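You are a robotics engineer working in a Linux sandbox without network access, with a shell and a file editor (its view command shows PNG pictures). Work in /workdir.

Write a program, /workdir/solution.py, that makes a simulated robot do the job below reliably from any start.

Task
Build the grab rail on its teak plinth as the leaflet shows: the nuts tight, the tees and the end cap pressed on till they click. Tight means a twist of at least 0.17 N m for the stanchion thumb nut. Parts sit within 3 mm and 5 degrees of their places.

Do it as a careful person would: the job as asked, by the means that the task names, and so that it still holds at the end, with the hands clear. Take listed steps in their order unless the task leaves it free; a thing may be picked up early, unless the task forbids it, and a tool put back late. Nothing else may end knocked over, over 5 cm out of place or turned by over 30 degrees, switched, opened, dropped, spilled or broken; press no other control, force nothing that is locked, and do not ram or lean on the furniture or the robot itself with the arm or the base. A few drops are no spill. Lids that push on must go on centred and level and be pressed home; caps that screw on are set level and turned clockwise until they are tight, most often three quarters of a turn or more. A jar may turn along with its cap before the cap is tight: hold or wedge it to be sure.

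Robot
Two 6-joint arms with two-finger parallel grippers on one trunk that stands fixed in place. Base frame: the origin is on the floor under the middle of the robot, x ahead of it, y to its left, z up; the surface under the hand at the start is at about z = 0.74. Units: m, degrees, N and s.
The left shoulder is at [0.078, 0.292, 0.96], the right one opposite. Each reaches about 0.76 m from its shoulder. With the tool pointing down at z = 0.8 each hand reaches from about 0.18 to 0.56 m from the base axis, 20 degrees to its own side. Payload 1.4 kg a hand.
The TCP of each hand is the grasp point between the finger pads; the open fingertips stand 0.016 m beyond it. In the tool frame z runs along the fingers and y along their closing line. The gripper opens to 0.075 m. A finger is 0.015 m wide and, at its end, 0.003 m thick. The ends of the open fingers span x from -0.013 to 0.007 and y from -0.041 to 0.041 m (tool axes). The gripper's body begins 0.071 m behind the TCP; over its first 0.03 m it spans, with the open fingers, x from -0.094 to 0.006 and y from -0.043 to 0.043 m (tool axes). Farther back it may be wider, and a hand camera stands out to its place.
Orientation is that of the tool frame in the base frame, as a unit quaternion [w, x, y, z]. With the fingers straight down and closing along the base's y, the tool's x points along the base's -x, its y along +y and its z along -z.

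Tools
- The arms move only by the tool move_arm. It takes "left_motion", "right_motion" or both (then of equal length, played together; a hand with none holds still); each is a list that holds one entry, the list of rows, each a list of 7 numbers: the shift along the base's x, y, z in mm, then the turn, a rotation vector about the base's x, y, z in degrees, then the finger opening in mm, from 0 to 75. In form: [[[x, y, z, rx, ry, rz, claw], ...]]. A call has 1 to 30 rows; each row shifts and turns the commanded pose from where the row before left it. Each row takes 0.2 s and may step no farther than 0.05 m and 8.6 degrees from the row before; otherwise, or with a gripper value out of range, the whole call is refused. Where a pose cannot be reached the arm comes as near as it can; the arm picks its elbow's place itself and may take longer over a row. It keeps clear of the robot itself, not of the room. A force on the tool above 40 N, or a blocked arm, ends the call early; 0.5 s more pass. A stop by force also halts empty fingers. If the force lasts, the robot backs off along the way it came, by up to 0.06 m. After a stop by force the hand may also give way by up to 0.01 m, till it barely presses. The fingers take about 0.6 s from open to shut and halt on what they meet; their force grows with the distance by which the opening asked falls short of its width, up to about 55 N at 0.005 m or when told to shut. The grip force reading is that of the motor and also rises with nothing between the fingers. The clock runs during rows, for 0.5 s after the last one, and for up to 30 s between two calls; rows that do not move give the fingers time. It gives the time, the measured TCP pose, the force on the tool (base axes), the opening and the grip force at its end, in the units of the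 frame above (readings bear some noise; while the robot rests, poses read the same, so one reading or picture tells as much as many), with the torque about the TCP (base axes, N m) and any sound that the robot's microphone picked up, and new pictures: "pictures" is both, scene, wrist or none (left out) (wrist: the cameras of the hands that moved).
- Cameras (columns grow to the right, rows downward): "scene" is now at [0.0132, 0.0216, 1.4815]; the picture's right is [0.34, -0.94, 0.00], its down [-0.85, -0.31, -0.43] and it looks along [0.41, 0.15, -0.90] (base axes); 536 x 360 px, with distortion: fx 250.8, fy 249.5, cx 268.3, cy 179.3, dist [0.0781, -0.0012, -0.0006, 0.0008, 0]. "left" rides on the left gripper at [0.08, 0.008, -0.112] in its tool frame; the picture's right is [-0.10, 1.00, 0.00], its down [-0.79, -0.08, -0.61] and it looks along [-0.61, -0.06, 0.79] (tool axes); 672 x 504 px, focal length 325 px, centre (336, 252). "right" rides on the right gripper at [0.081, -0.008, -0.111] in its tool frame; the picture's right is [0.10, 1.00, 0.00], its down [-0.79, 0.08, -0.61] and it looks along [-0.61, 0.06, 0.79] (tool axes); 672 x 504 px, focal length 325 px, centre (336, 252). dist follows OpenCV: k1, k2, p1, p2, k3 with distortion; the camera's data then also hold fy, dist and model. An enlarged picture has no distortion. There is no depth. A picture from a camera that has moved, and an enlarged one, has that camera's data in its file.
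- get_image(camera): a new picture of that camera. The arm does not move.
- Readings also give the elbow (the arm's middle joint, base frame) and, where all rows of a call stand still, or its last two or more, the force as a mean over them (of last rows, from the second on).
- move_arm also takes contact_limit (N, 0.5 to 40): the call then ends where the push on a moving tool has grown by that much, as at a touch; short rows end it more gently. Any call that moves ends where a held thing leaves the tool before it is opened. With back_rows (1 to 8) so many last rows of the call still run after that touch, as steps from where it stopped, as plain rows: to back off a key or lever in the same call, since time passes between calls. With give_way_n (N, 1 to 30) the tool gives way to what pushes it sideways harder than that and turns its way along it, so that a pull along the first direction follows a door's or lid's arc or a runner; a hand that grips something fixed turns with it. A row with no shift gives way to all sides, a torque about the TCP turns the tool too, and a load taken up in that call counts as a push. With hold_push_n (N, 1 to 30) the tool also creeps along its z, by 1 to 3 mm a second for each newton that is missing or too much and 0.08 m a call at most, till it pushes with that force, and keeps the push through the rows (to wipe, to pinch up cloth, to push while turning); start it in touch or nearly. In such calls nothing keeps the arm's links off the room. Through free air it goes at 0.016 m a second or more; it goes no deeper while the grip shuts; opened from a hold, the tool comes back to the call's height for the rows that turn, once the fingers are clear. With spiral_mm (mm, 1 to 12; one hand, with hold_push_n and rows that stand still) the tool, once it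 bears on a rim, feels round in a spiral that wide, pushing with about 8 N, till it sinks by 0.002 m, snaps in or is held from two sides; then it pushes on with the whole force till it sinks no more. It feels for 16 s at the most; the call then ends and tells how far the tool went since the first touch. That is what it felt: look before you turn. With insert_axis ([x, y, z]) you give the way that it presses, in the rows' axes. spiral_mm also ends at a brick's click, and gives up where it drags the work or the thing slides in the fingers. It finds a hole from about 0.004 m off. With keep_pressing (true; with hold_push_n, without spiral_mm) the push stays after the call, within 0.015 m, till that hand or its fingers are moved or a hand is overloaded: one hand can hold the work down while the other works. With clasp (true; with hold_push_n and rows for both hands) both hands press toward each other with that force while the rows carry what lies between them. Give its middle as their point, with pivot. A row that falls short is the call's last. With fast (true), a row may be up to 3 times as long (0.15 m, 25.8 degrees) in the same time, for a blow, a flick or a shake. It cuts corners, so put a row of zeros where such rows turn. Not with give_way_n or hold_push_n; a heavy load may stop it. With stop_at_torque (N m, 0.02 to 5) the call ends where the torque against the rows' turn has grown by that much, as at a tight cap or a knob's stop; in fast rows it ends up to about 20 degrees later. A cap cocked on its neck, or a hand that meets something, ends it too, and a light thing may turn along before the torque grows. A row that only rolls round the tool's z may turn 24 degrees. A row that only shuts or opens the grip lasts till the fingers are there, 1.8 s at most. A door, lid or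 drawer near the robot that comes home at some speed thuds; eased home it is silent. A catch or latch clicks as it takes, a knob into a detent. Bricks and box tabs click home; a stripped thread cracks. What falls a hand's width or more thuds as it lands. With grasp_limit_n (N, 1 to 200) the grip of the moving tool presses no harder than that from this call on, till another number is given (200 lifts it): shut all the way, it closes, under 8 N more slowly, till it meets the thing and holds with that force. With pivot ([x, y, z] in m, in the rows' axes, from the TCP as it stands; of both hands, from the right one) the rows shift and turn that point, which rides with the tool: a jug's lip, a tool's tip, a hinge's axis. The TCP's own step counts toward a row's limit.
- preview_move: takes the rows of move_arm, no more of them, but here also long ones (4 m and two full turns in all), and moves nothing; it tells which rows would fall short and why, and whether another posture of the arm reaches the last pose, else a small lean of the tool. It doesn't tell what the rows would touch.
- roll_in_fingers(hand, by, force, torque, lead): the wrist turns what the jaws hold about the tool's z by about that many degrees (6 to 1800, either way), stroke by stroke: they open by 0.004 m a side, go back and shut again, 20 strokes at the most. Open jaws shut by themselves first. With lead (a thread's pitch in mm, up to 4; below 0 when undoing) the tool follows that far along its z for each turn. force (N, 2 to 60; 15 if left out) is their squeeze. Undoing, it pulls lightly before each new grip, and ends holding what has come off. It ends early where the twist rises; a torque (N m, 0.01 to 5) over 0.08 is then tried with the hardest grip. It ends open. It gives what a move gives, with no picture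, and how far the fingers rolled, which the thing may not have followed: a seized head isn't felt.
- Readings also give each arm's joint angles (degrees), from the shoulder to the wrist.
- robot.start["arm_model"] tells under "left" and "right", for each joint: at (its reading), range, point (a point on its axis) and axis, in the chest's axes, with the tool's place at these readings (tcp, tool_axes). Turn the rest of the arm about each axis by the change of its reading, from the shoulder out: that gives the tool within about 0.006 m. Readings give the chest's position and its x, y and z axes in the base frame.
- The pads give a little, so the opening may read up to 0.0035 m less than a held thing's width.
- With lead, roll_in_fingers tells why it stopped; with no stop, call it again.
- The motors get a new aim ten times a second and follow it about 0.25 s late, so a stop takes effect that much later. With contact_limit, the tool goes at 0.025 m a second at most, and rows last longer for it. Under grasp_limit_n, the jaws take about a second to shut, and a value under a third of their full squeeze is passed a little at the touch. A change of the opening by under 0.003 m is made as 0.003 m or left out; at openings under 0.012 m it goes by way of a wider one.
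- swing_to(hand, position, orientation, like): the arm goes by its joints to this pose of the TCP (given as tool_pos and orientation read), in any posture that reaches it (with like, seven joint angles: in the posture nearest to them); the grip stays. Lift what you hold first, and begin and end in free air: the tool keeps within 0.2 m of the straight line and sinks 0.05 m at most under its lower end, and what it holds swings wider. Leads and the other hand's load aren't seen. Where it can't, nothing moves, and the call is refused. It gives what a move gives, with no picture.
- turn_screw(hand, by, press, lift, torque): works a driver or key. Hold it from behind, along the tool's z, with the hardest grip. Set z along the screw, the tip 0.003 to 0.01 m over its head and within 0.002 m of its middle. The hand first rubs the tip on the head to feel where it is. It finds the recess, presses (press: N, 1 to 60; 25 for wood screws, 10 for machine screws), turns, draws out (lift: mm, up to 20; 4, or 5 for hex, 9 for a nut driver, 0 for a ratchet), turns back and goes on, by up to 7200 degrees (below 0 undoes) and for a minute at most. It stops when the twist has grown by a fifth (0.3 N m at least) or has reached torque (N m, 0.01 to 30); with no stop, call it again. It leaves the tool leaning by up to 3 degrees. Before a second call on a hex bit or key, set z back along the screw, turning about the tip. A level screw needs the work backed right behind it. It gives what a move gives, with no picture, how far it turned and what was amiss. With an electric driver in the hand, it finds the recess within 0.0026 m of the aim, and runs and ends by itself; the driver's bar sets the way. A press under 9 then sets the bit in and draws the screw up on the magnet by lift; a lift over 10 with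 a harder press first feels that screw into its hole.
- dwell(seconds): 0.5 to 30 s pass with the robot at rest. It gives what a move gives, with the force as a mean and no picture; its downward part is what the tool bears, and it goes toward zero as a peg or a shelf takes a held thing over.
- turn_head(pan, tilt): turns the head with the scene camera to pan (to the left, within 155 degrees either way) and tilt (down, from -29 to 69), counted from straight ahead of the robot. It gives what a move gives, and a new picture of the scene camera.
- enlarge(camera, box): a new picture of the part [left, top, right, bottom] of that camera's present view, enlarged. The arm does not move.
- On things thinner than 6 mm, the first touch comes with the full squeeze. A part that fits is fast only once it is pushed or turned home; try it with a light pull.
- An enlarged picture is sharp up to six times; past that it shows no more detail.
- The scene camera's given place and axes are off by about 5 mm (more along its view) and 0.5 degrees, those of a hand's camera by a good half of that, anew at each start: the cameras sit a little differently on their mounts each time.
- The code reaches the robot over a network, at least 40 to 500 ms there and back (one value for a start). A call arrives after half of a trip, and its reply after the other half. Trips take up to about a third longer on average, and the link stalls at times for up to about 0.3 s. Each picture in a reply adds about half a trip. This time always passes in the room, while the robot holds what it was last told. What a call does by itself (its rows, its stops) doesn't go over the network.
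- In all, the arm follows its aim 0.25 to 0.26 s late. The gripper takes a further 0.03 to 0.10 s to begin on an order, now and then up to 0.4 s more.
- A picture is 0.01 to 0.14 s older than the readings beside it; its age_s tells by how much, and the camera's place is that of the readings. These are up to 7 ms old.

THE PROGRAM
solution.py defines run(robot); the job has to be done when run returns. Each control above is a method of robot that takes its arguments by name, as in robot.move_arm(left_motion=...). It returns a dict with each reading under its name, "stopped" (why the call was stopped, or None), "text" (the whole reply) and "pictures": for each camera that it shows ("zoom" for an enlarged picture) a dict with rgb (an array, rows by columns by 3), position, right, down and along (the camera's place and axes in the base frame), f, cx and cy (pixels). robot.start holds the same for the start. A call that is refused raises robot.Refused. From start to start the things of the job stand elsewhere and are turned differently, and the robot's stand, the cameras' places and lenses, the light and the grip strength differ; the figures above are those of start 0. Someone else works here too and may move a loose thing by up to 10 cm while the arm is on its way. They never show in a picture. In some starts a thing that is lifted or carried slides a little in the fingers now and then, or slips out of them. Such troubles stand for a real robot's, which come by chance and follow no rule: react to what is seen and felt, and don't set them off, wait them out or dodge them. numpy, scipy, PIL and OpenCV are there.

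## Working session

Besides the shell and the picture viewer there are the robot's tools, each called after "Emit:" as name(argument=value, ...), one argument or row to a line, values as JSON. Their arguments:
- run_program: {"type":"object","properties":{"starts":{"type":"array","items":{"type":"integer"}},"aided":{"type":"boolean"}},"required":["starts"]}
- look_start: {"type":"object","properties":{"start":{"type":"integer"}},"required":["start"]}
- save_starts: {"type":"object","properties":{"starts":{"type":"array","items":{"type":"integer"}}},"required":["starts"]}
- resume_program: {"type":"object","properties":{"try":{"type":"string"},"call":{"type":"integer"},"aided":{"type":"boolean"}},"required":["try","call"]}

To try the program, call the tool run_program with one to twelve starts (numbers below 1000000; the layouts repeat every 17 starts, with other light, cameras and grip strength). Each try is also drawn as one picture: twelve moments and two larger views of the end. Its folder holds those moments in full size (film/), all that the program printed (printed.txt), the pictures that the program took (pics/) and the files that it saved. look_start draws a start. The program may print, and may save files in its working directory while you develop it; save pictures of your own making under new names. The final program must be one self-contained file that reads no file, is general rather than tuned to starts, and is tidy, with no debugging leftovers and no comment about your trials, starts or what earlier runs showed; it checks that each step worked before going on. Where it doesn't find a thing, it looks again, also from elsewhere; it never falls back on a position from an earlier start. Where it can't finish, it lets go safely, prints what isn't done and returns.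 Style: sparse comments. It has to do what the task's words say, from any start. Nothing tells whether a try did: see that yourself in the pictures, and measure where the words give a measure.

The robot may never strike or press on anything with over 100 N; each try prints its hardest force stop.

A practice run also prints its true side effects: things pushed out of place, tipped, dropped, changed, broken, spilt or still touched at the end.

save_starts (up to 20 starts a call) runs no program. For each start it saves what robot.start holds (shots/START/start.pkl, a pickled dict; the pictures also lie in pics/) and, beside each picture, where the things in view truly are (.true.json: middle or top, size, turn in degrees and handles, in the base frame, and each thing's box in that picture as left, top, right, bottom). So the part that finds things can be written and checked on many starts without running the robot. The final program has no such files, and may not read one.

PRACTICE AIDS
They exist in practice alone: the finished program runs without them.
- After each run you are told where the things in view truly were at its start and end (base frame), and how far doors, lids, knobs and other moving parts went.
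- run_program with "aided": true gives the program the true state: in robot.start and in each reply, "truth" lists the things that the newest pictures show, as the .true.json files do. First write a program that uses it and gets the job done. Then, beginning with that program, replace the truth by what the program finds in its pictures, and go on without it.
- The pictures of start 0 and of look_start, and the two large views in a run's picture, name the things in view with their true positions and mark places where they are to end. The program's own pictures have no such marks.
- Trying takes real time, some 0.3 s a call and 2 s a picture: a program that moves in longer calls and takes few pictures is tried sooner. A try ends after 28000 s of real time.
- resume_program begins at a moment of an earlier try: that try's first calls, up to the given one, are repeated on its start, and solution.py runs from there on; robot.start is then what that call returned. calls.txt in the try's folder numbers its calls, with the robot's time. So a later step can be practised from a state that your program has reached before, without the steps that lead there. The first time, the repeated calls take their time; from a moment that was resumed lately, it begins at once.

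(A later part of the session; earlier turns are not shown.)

View /workdir/pics/m.png

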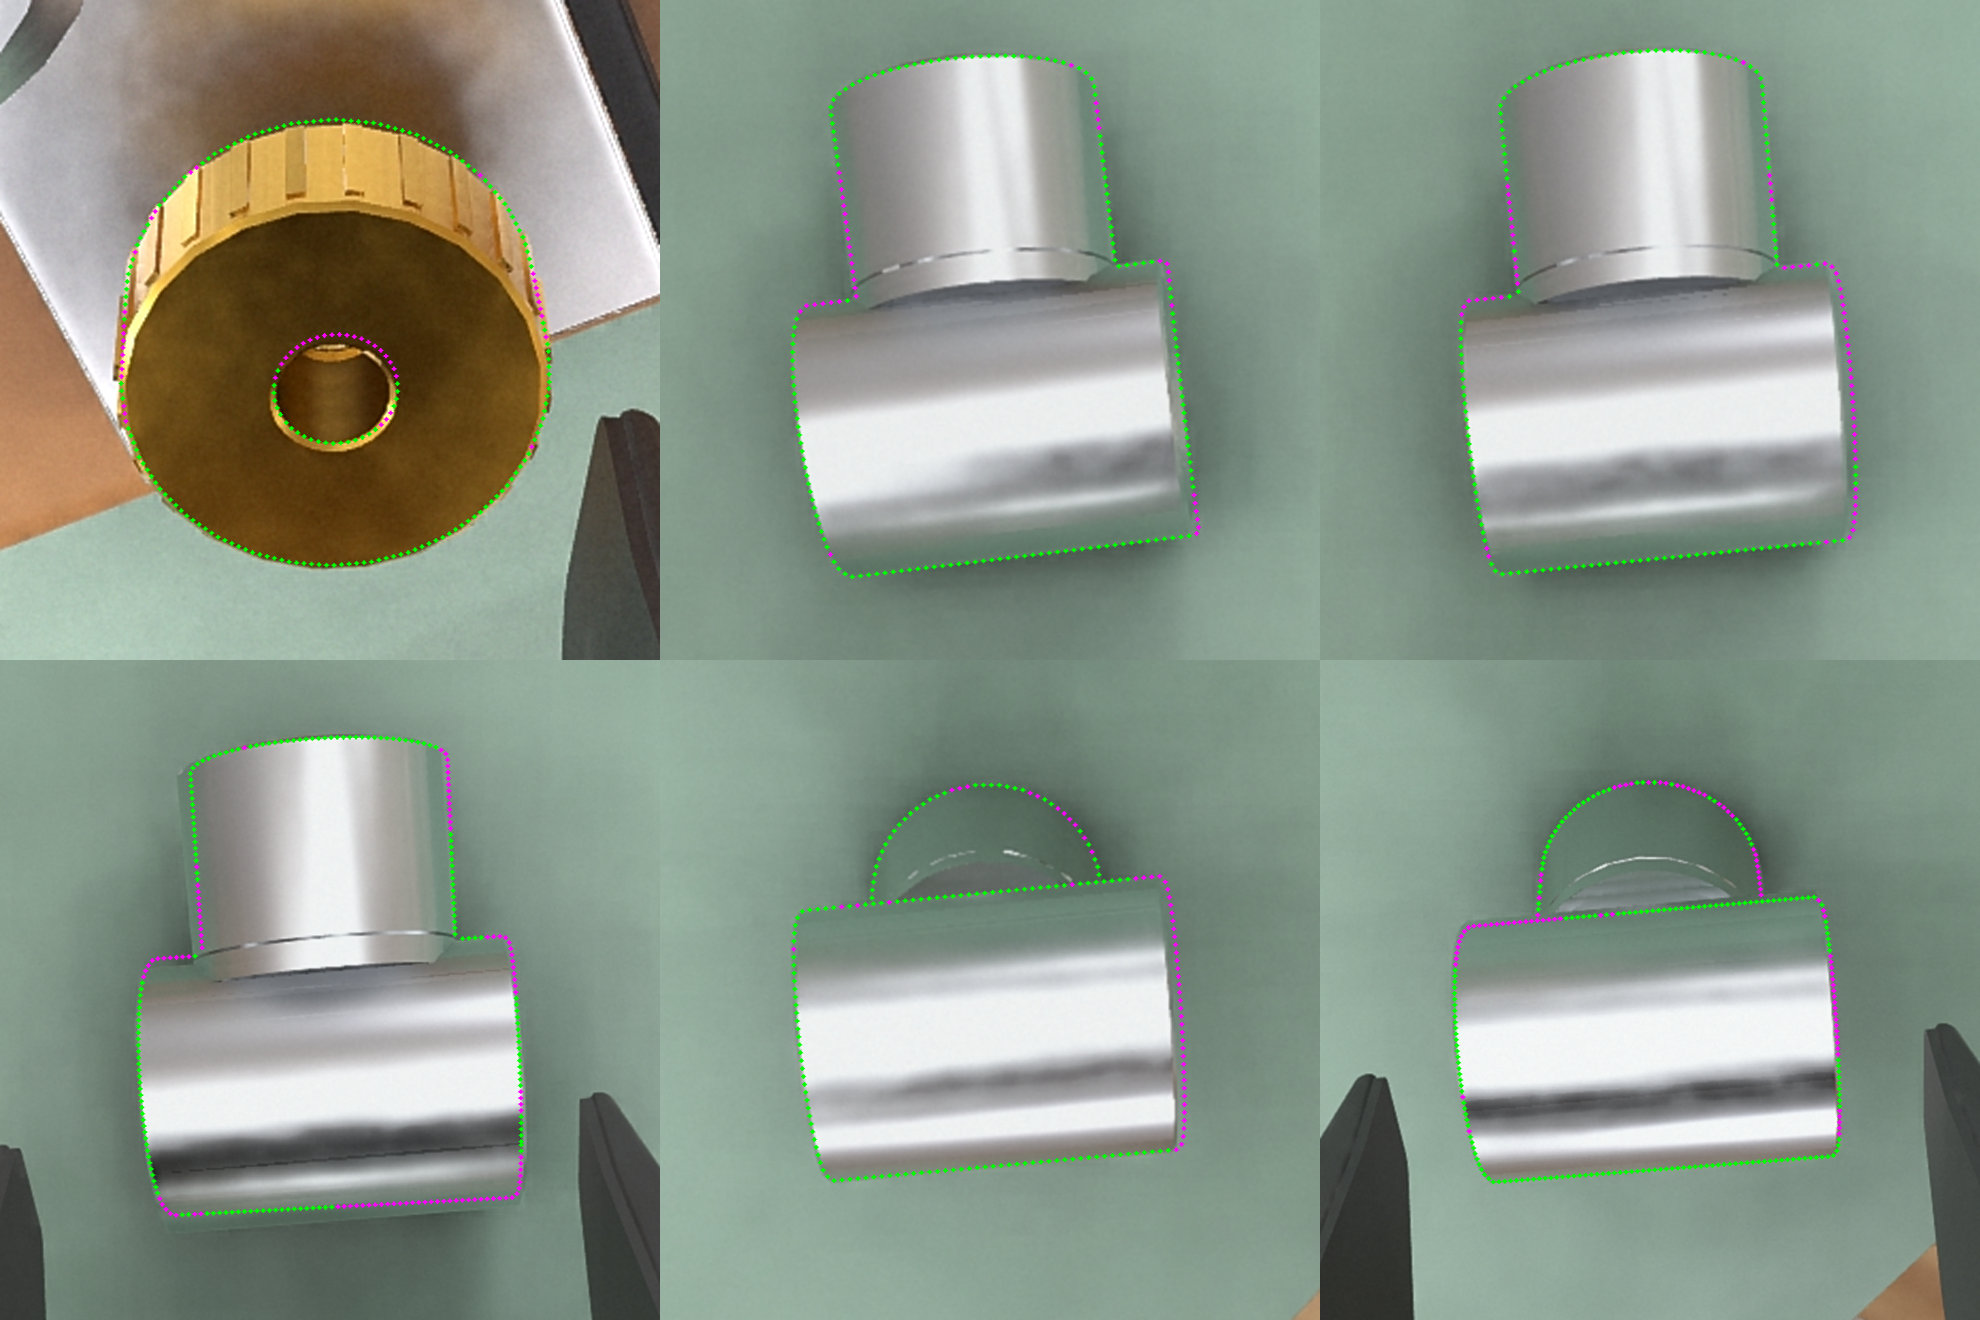

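```bash
cd /workdir && ls && wc -l src/* && ls dev && ls runs | tail -5 && cat solution.py | tail -60
```

```text
bak
dev
mont.py
pics
runs
shots
solution.py
src
start0
worlds
    85 src/a_math.py
   126 src/b_shapes.py
   206 src/c_vision.py
   254 src/d_arm.py
   207 src/e_world.py
   240 src/f_sight.py
   232 src/f_survey.py
   291 src/g_hands.py
   225 src/h_work.py
   177 src/j_job.py
   316 src/k_rail.py
    51 src/m_run.py
  2410 total
an2.py
bl.py
build.py
cal.pkl
cal1.py
cal2.py
cal3.py
fing.py
fing2.py
fing3.py
full.py
geo1.py
geo2.py
harness.py
kin0.py
lay.py
mk.sh
mock.py
n.sh
off.py
p1.py
p2.py
p3.py
p4.py
p5.py
p6.py
p_survey.py
pic.sh
probe_base.py
reach.py
reach2.py
rest.py
stair.py
sub.py
sv.py
sv2.py
sv3.py
t.sh
t_arm.py
t_arm2.py
t_ik.py
t_survey.py
util.py
v.py
w1.py
w2.py
w3.py
win.py
win2.py
z1.py
z2.py
z3.py
zo.py
zo2.py
053_start7
054_start7
055_start7
056_start7
057_start5
import glob,traceback
for _f in sorted(glob.glob('/workdir/src/*.py'))+['/workdir/dev/harness.py']: exec(compile(open(_f).read(),_f,'exec'))
def tube_truth(h):
    T={t['name']:t for t in h.robot.truth}; t=T.get('grab rail tube'); P=T.get('teak plinth'); g=T.get('leather grip')
    return t and P and ((np.array(t['centre'])-P['centre'])/MM,t['yaw'],t.get('tilt'),'plinth',np.array(P['centre'])/MM,P['yaw'],'grip',g and (np.array(g['centre'])-P['centre'])/MM)
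def run(robot):
    h=boot(robot,'052_start%s/ck_12.pkl')
    _m=Hands.measure
    def measure(h,arm,load=True,eye=None):
        v=_m(h,arm,load,eye)
        if eye:
            z=h.look(eye,(h.world.plinth.pose@on_rail(135))[:3,3],55*MM); h.world.settle(); checkpoint(h,'w%d'%SPY.n)
            D=lambda v:{**vars(v),'rgb':v.rgb.astype(np.uint8)}
            pickle.dump((D(v),D(z),h.robot.truth),open('w%d.pkl'%SPY.n,'wb'))
        return v
    Hands.measure=measure
    _s=Rail.shove
    def shove(h,y):
        r=_s(h,y); h.robot.get_image(camera='scene'); note('  truth',tube_truth(h)); return r
    Rail.shove=shove
    h.attempt(h.thread_tube,tries=2); checkpoint(h,13)
    record_zooms()
    h.build(13)
```

```bash
cd /workdir && cat src/a_math.py src/b_shapes.py src/c_vision.py
```

```text
import functools
import itertools
import math

import cv2
import numpy as np
from scipy.spatial import ConvexHull
from scipy.spatial.transform import Rotation

MM = 1e-3
DEG = math.pi / 180
UNITS = np.repeat([MM, DEG], 3)
TABLE = 0.74
EX, EY, EZ = np.eye(3)


class Failed(Exception):
    """A step did not work."""


class Missing(Failed):
    """A thing is not where it was thought to be."""


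class Stopped(Failed):
    """The robot ended a move early."""


# ---------------------------------------------------------------- poses

def rot(v):
    return cv2.Rodrigues(np.asarray(v, float))[0]


def rotvec(R):
    return Rotation.from_matrix(R).as_rotvec()


def pose(p=(0, 0, 0), R=None):
    T = np.eye(4)
    T[:3, 3] = p
    if R is not None:
        T[:3, :3] = R
    return T


def turn(axis, degrees):
    return pose(R=rot(np.asarray(axis) * degrees * DEG))


def shift(x=0.0, y=0.0, z=0.0):
    return pose((x, y, z))


def twist(x):
    return pose(x[:3], rot(x[3:6]))


def inv(T):
    return pose(-T[:3, :3].T @ T[:3, 3], T[:3, :3].T)


def apply(T, P):
    return np.asarray(P) @ T[:3, :3].T + T[:3, 3]


def gap(A, B):
    """Shift and rotation vector, in base axes, that take pose A to pose B."""
    return np.r_[B[:3, 3] - A[:3, 3], rotvec(B[:3, :3] @ A[:3, :3].T)]


def moved(T, d):
    return pose(T[:3, 3] + d[:3], rot(d[3:]) @ T[:3, :3])


def heading(v):
    return math.degrees(math.atan2(v[1], v[0]))


def wrap(degrees, period=360):
    return (degrees + period / 2) % period - period / 2


def norm(v):
    return float(np.linalg.norm(v))


# ---------------------------------------------------------------- shapes (sizes in mm)

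class Solid:
    """A convex body; look names the look of its outline, or is None if it only hides things."""

    def __init__(self, points, look=None):
        hull = ConvexHull(points)
        self.points, self.look = hull.points[hull.vertices], look
        self.planes = np.unique(hull.equations.round(5), axis=0)
        self.faces = hull.points[hull.simplices]

    def hides(self, eye, P, margin):
        a = self.planes[:, :3] @ eye + self.planes[:, 3] - margin
        b = (P - eye) @ self.planes[:, :3].T
        t = -a / np.where(np.abs(b) < 1e-12, 1e-12, b)
        return np.maximum(np.where(b < 0, t, 0).max(1), 0) < np.minimum(np.where(b >= 0, t, 1).min(1), 1)

    def distance(self, P):
        return (P @ self.planes[:, :3].T + self.planes[:, 3]).max(-1)

    def skin(self, spacing):
        points = [self.points]
        for face in self.faces:
            n = math.ceil(np.linalg.norm(face - np.roll(face, 1, 0), axis=1).max() / (0.6 * spacing))
            points.append(np.array([(i, j, n - i - j) for i in range(n + 1) for j in range(n + 1 - i)]) @ face / n)
        points = np.vstack(points)
        return points[np.unique(np.round(points / spacing), axis=0, return_index=True)[1]]


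class Shape:
    """Convex solids, and rims: circles that show as edges from the side their normal points to."""

    def __init__(self, solids, rims=(), spacing=6 * MM):
        self.solids, self.rims, self.spacing = list(solids), list(rims), spacing
        self.points = np.vstack([solid.points for solid in self.solids])
        self.low, self.high = self.points.min(0), self.points.max(0)
        self.middle, self.radius = (self.low + self.high) / 2, norm(self.high - self.low) / 2

    def skin(self):
        return np.vstack([solid.skin(self.spacing) for solid in self.solids])


def assembled(parts):
    return Shape([Solid(apply(T, solid.points), solid.look) for shape, T in parts for solid in shape.solids],
                 [(apply(T, points), T[:3, :3] @ normal, look) for shape, T in parts for points, normal, look in shape.rims])


def circle(radius, z, x=0.0, y=0.0, n=32):
    a = np.arange(n) * 2 * math.pi / n
    return np.c_[x + radius * np.cos(a), y + radius * np.sin(a), np.full(n, z)] * MM


def lathe(profile, x=0.0, y=0.0, n=32):
    return np.vstack([circle(radius, z, x, y, n) for radius, z in profile])


def along_y(points):
    return points[:, [1, 2, 0]]


def box(x, y, z):
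    return np.array(list(itertools.product(x, y, z))) * MM


def rounded_box(x, y, z, radius):
    ball = np.array([v for v in itertools.product((-2, -1, 0, 1, 2), repeat=3) if max(map(abs, v)) == 2], float)
    ball *= radius * MM / np.linalg.norm(ball, axis=1)[:, None]
    inner = box(*[(a + radius, b - radius) for a, b in (x, y, z)])
    return (inner[:, None] + ball).reshape(-1, 3)


def finger(side):
    """Slices of a finger: tool z, back edge, thickness."""
    slices = [(16.5, -5, 3), (0, -22, 7), (-22, -43, 13), (-38, -62, 19), (-52, -95, 24), (-68, -95, 24)]
    return Shape([Solid(np.vstack([box((back, 7), (0, side * thick), (z,)) for z, back, thick in pair]))
                  for pair in (slices[:3], slices[2:4], slices[3:])], spacing=5 * MM)


SIDES = (1, -1)
FINGERS = [finger(side) for side in SIDES]
FINGERTIPS = box((-5, 7), (0,), (15.8,))
FINGER_EDGE = np.array([(7.2, 12.4, -25), (7.1, 7.1, -12), (6.9, 2.4, 15.3), (5.8, 0, 15.8), (-5.9, -0.3, 14.4), (-32.5, 0.6, -17)]) * MM
FINGER_LOOKS = [Shape([Solid(box((0, 5), (0, side * 2), (0, 10)))], [(FINGER_EDGE * (1, side, 1), -EZ, 'dark')]) for side in SIDES]
PALM = Shape([Solid(box((-95, 7), (-43, 43), (-90, -60))), Solid(box((-90, -68), (-16, 16), (-107, -88))),
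              Solid(lathe([(30, -150), (30, -88)], -43, 0, 12))], spacing=12 * MM)
LENS = Shape([Solid(box((-12, 12), (-12, 12), (-16, 10))), Solid(box((-4, 4), (-4, 4), (-8, 0)) + np.repeat(
    [[0, 0, 0], [0.009, 0.075, 0.055]], 4, axis=0))], spacing=8 * MM)
BALL = Shape([Solid(rounded_box((-55, 55), (-55, 55), (-55, 55), 55))])

PLINTH_TOP, STUD_TOP, PAD_TOP, PLATE_TOP, POST_TOP, RAIL_HEIGHT = 23, 46, 31, 34.5, 97, 112.2
PLINTH = Shape([Solid(rounded_box((-72, 72), (-140, 140), (5, PLINTH_TOP), 3.4), 'warm')]
               + [Solid(lathe([(3.1, PLINTH_TOP), (3.1, 44.6), (1.8, STUD_TOP)], 50 * a, 100 * b, 12), 'stud')
                  for a in SIDES for b in SIDES])
PAD = Shape([Solid(box((-66, 66), (-21, 21), (0, 8)), 'dark')], [(circle(3.75, 8, 50 * a), EZ, 'any') for a in SIDES])
STANCHION = Shape([Solid(box((-64, 64), (-19, 19), (0, 3.5)), 'any'), Solid(lathe([(11, 8.5), (11, 64), (9, 66)]), 'any'),
                   Solid(lathe([(16, 3.5), (12, 8.5)]))],
                  [(circle(3.75, 3.5, 50 * a), EZ, 'any') for a in SIDES] + [(circle(9, 66), EZ, 'any'), (circle(16, 3.5), EZ, 'any')])
# Glare or distance can wash the nut's colour out.
NUT, PALE_NUT = (Shape([Solid(lathe([(11.95, 4), (12.45, 4.5), (12.45, 13.5), (11.95, 14)]), look), Solid(lathe([(7, 0), (7, 4)]))],
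                       [(circle(hole, 14), EZ, 'any')]) for look, hole in (('gold', 3.6), ('any', 3.2)))
TEE = Shape([Solid(along_y(lathe([(14.5, -20.5), (15, -20), (15, 20), (14.5, 20.5)])), 'any'), Solid(lathe([(14.6, -35), (14.6, -14)]), 'any')],
            [(along_y(circle(r, y * a)), a * EY, 'any') for r, y in ((11.8, 18.8), (14.5, 20.5)) for a in SIDES]
            + [(circle(11.5, -33.5), -EZ, 'any'), (circle(14.6, -35), -EZ, 'any')])
DOME = [(14.5, 0), (14.5, 15.2), (12.1, 21), (5, 25.3)]
CAP = Shape([Solid(lathe(DOME), 'dark')])
GRIP = Shape([Solid(along_y(lathe([(16, -76), (16, 76)])), 'any')], [(along_y(circle(12.5, 74.5 * a)), a * EY, 'any') for a in SIDES])
# The tube's flanks mirror the table, so that it may look thinner than it is.
TUBE_LOOKS = [Shape([Solid(along_y(lathe(part)), 'any') for part in (
    [(8.4, -260), (r - 0.8, -258.6), (r, -256.5), (r, -250)], [(r, -250), (r, -190)], [(r, -190), (r, -100)], [(r, -100), (r, 0)], DOME)],
    [(along_y(circle(14.5, 0)), -EY, 'any'), (along_y(circle(8.4, -260)), -EY, 'any')]) for r in (11, 10, 9)]
TUBE = TUBE_LOOKS[0]
TUBE_TIP = Shape([TUBE.solids[0], Solid(TUBE.solids[1].points)], TUBE.rims[1:])
TUBE_HEAD = Shape([TUBE.solids[-1], Solid(along_y(lathe([(11, -40), (11, 0)])), 'any'), Solid(along_y(lathe([(11.3, -55), (11.3, -39)])))], TUBE.rims[:1])
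REST = Shape([Solid(box((-52, 52), (-100, 100), (0, 6)), 'any')]
             + [Solid(box((x - half, x + half), (55 * a - 6, 55 * a + 6), (6, top)))
                for a in SIDES for x, half, top in ((-29, 20, 26), (29, 25, 31))])
LEAFLET = Shape([Solid(np.vstack([box((-96, 96), (-210, 210), (0,)), box((0,), (-210, 210), (265,))]), 'any')])

ROBOT_PLATE = Shape([Solid(box((-70, 155.5), (-408, 408), (870, 893)), 'any')])
ROBOT_MAST = Shape([Solid(box((-100, 20), (-45, 45), (893, 1550)))])
# The stair's handrail and its post, from the table's near left corner.
STAIR = Shape([Solid(box((-25, 35), (25, 85), (-740, 340))),
               Solid(np.vstack([box((x,), (25, 85), (285 + 0.77 * x, 375 + 0.77 * x)) for x in (-25, 800)]))])


# ---------------------------------------------------------------- pictures

class View:
    """A picture without distortion, and its camera's pose."""

    def __init__(self, picture):
        self.rgb = np.asarray(picture['rgb'], np.float32)
        self.f, self.centre = picture['f'], np.array([picture['cx'], picture['cy']], float)
        axes = np.array([picture['right'], picture['down'], picture['along']], float).T
        self.pose = pose(picture['position'], Rotation.from_matrix(axes).as_matrix())
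        self.size = np.array(self.rgb.shape[1::-1])

    def project(self, P):
        return P[..., :2] / np.maximum(P[..., 2:], 1e-3) * self.f + self.centre

    def inside(self, uv, margin):
        return np.all((uv >= margin) & (uv <= self.size - 1 - margin), axis=-1)

    def sample(self, uv):
        uv = uv.astype(np.float32)
        return cv2.remap(self.rgb, uv[..., 0], uv[..., 1], cv2.INTER_LINEAR, borderMode=cv2.BORDER_REPLICATE)


def overhead(views, low, high, height):
    """What cameras in one place see of a level plane, as one picture from above with a pixel per mm."""
    x, y = np.meshgrid(np.arange(low[0], high[0], MM), np.arange(high[1], low[1], -MM))
    P = np.stack([x, y, np.full(x.shape, height)], -1)
    rgb, best = np.zeros(P.shape, np.float32), np.full(x.shape, -np.inf)
    for view in views:
        uv = view.project(apply(inv(view.pose), P))
        inset = np.minimum(uv, view.size - 1 - uv).min(-1)
        rgb[inset > best] = view.sample(uv)[inset > best]
        best = np.maximum(best, inset)
    eye = views[0].pose[:3, 3]
    top = View(dict(rgb=rgb, position=eye, right=EX, down=-EY, along=-EZ, f=(eye[2] - height) / MM,
                    cx=(eye[0] - low[0]) / MM, cy=(high[1] - eye[1]) / MM))
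    top.places, top.valid = P, best > 0
    return top


def may_hide(front, front_radius, back, back_radius):
    along = np.clip(front @ back / (back @ back), 0, 1)
    return norm(front - along * back) < front_radius + along * back_radius + 5 * MM


def outline(shape, T, view, blockers, spacing):
    """Visible edge points of a shape posed at T in the camera: places, image normals, looks."""
    eye = inv(T)[:3, 3]
    chains = []
    for solid in shape.solids:
        P = apply(T, solid.points)
        if solid.look and P[:, 2].min() > 5 * MM:
            hull = cv2.convexHull(view.project(P).astype(np.float32), returnPoints=False)[:, 0]
            chains.append((solid.points[hull], solid.look, solid))
    for points, normal, look in shape.rims:
        if normal @ (eye - points[0]) > 0.25 * norm(eye - points[0]) and apply(T, points)[:, 2].min() > 5 * MM:
            chains.append((points, look, None))
    sight = apply(T, shape.middle)
    blockers = [(other, B, margin) for other, B, margin in blockers if may_hide(apply(B, other.middle), other.radius, sight, shape.radius)]
    places, normals, looks = [np.zeros((0, 3))], [np.zeros((0, 2))], []
    for points, look, owner in chains:
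        points = np.vstack([points, points[:1]])
        P = apply(T, points)
        uv = view.project(P)
        step = np.diff(uv, axis=0)
        length = np.hypot(*step.T) + 1e-9
        run = np.r_[0, np.cumsum(length)]
        at = np.arange(spacing / 2, run[-1], min(spacing, run[-1] / 24))
        i = np.searchsorted(run, at) - 1
        s = (at - run[i]) / length[i]
        s = s / P[i + 1, 2] / (s / P[i + 1, 2] + (1 - s) / P[i, 2])
        place = points[i] + s[:, None] * (points[i + 1] - points[i])
        side = np.sign(np.sum(uv[:-1, 0] * uv[1:, 1] - uv[1:, 0] * uv[:-1, 1]))
        normal = side * np.c_[step[i, 1], -step[i, 0]] / length[i, None]
        seen = view.inside(view.project(apply(T, place)), 3)
        place, normal = place[seen], normal[seen]
        seen = np.ones(len(place), bool)
        for other in shape.solids:
            if other is not owner:
                seen &= ~other.hides(eye, place, 0.3 * MM if owner else min(0, other.distance(points).max()) - 0.3 * MM)
        for other, B, margin in blockers:
            to_other = inv(B) @ T
            for solid in other.solids:
                seen &= ~solid.hides(apply(to_other, eye), apply(to_other, place), margin)
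        places.append(place[seen])
        normals.append(normal[seen])
        looks += [look] * int(seen.sum())
    return np.vstack(places), np.vstack(normals), np.array(looks)


def edge_strength(colours, step, look):
    """How much a step in colour, from inside outward, looks like an edge with this look."""
    red, green, blue = np.moveaxis(step / (colours + 12), -1, 0)
    if look == 'warm':
        return 1.6 * (green - red)
    if look == 'gold':
        return blue - 0.6 * red - 0.4 * green
    if look == 'stud':
        return red - blue
    if look == 'dark':
        return step[..., 1] / 90
    return np.sqrt(np.mean(step ** 2, -1) / (0.5 * colours.mean(-1) + 80) ** 2 + 4 * (red - green) ** 2)


def search(top, shape, poses, reach, blockers=()):
    """Slides a shape's outline over an overhead picture; gives (score, shifted pose) for each pose."""
    reach, play = round(reach / MM), 2 + 2 * (shape.radius > 0.1)
    colours = cv2.GaussianBlur(top.rgb, (0, 0), 0.8)
    dy, dx = np.gradient(colours, axis=(0, 1))
    to_camera = inv(top.pose)
    blockers = [(other, to_camera @ B, margin) for other, B, margin in blockers]

    @functools.cache
    def response(look, direction):
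        c, s = math.cos(direction * math.pi / 8), math.sin(direction * math.pi / 8)
        strength = edge_strength(colours, c * dx + s * dy, look) - 0.8 * np.abs(edge_strength(colours, c * dy - s * dx, look))
        strength = np.tanh(np.maximum(strength, 0) / 0.05).astype(np.float32) * top.valid
        return np.pad(cv2.blur(cv2.dilate(strength, np.ones((play, play))), (2, 2), anchor=(0, 0)), reach)

    found = []
    for T in poses:
        P, normals, looks = outline(shape, to_camera @ T, top, blockers, 3 + shape.radius / (25 * MM))
        uv = np.round(top.project(apply(to_camera @ T, P))).astype(int)
        directions = np.round(np.arctan2(normals[:, 1], normals[:, 0]) * 8 / math.pi).astype(int)
        score = np.zeros((2 * reach + 1,) * 2, np.float32)
        for (u, v), look, direction in zip(uv, looks, directions):
            score += response(look, direction % (8 if look == 'any' else 16))[v:v + 2 * reach + 1, u:u + 2 * reach + 1]
        v, u = np.unravel_index(score.argmax(), score.shape)
        found.append((score[v, u] / (len(uv) + 5), shift((u - reach) * MM, (reach - v) * MM) @ T))
    return sorted(found, key=lambda item: -item[0])


def slide(view, shape, poses, reach, blockers):
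    middle = apply(poses[0], shape.middle)
    half = 1.3 * shape.radius + reach + 8 * MM
    return search(overhead([view], middle - half, middle + half, middle[2]), shape, poses, reach, blockers)


def find_edges(view, uv, normals, looks, reach):
    """Distance along each normal to the best edge within reach, and its weight."""
    pitch = max(1.0, reach / 14)
    along = np.arange(-math.ceil(reach / pitch) - 3, math.ceil(reach / pitch) + 4) * pitch
    lines = uv[:, None] + along[None, :, None] * normals[:, None]
    across = normals[:, None, ::-1] * (1, -1) * pitch
    colours = sum(view.sample(lines + k * across) for k in (-2, -1, 0, 1, 2)) / 5
    colours = cv2.GaussianBlur(colours, (5, 1), 0.8)
    strength = np.zeros(colours.shape[:2])
    for look in set(looks):
        strength[looks == look] = edge_strength(colours[looks == look], np.gradient(colours[looks == look], axis=1), look)
    middle = strength[:, 1:-1]
    peak = (middle >= strength[:, :-2]) & (middle > strength[:, 2:]) & (np.abs(along[1:-1]) <= reach + 0.5)
    score = np.where(peak, np.sqrt(np.maximum(middle, 0)), 0) * np.exp(-0.5 * (along[1:-1] / reach) ** 2)
    best, rows = score.argmax(1) + 1, np.arange(len(uv))
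    a, b, c = (strength[rows, best + k] for k in (-1, 0, 1))
    offset = along[best] + pitch * np.clip(0.5 * (a - c) / np.minimum(a - 2 * b + c, -1e-9), -0.5, 0.5)
    return offset, np.clip(b / 0.04 - 0.25, 0, 1) * (score.max(1) > 0)


class Fit:
    """Shifts and turns a frame, within given spreads, until its shapes' outlines lie on a picture's edges.

    parts: (shape, pose in the frame). blockers: (shape, pose, margin) of what may hide them."""

    def __init__(self, view, frame, parts, spread, reaches, blockers=()):
        self.view, self.first, self.parts, self.spread = view, inv(view.pose) @ frame, parts, np.asarray(spread, float)
        self.blockers = [(shape, inv(view.pose) @ T, margin) for shape, T, margin in blockers]
        self.x = np.zeros(6)
        for reach in reaches:
            self.match(reach * MM)
            self.solve()
        self.seen = self.first @ twist(self.x)
        self.pose = view.pose @ self.seen

    def match(self, reach):
        frame, found = self.first @ twist(self.x), []
        for k, (shape, T) in enumerate(self.parts):
            others = [(other, frame @ B, -0.5 * MM) for i, (other, B) in enumerate(self.parts) if i != k]
            P, normals, looks = outline(shape, frame @ T, self.view, self.blockers + others, 3 + shape.radius / (35 * MM))
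            found.append((apply(T, P), normals, looks))
        self.points, self.normals, looks = (np.concatenate(item) for item in zip(*found))
        self.target, self.weight, self.scale = np.zeros(0), np.zeros(0), 1.0
        if len(looks):
            seen = apply(frame, self.points)
            pixels = max(2.2, reach * self.view.f / np.median(seen[:, 2]))
            uv = self.view.project(seen)
            offset, self.weight = find_edges(self.view, uv, self.normals, looks, pixels)
            self.target, self.scale = np.sum(uv * self.normals, 1) + offset, max(0.6, pixels / 4)

    def errors(self, x):
        return np.sum(self.view.project(apply(self.first @ twist(x), self.points)) * self.normals, 1) - self.target

    def solve(self):
        error = self.errors(self.x)
        J = np.array([(self.errors(self.x + d) - error) / 1e-3 for d in np.diag(self.spread * 1e-3)]).T
        step = np.zeros(6)
        for loose in (3, 2, 1.4, 1, 1, 1):
            # Neighbouring edge points err together, so each counts as a part of one measurement.
            w = 0.25 * self.weight / (1 + ((error + J @ step) / (self.scale * loose)) ** 2) ** 2 / self.scale ** 2
            H = J.T @ (J * w[:, None]) + np.eye(6)
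            step = -np.linalg.solve(H, J.T @ (w * error) + self.x / self.spread)
        self.x = self.x + step * self.spread
        self.covariance = np.linalg.inv(H) * np.outer(self.spread, self.spread)
        self.count = float(np.sum(self.weight * (np.abs(error + J @ step) < 2 * self.scale)))
        self.share = self.count / (len(error) + 5)
```

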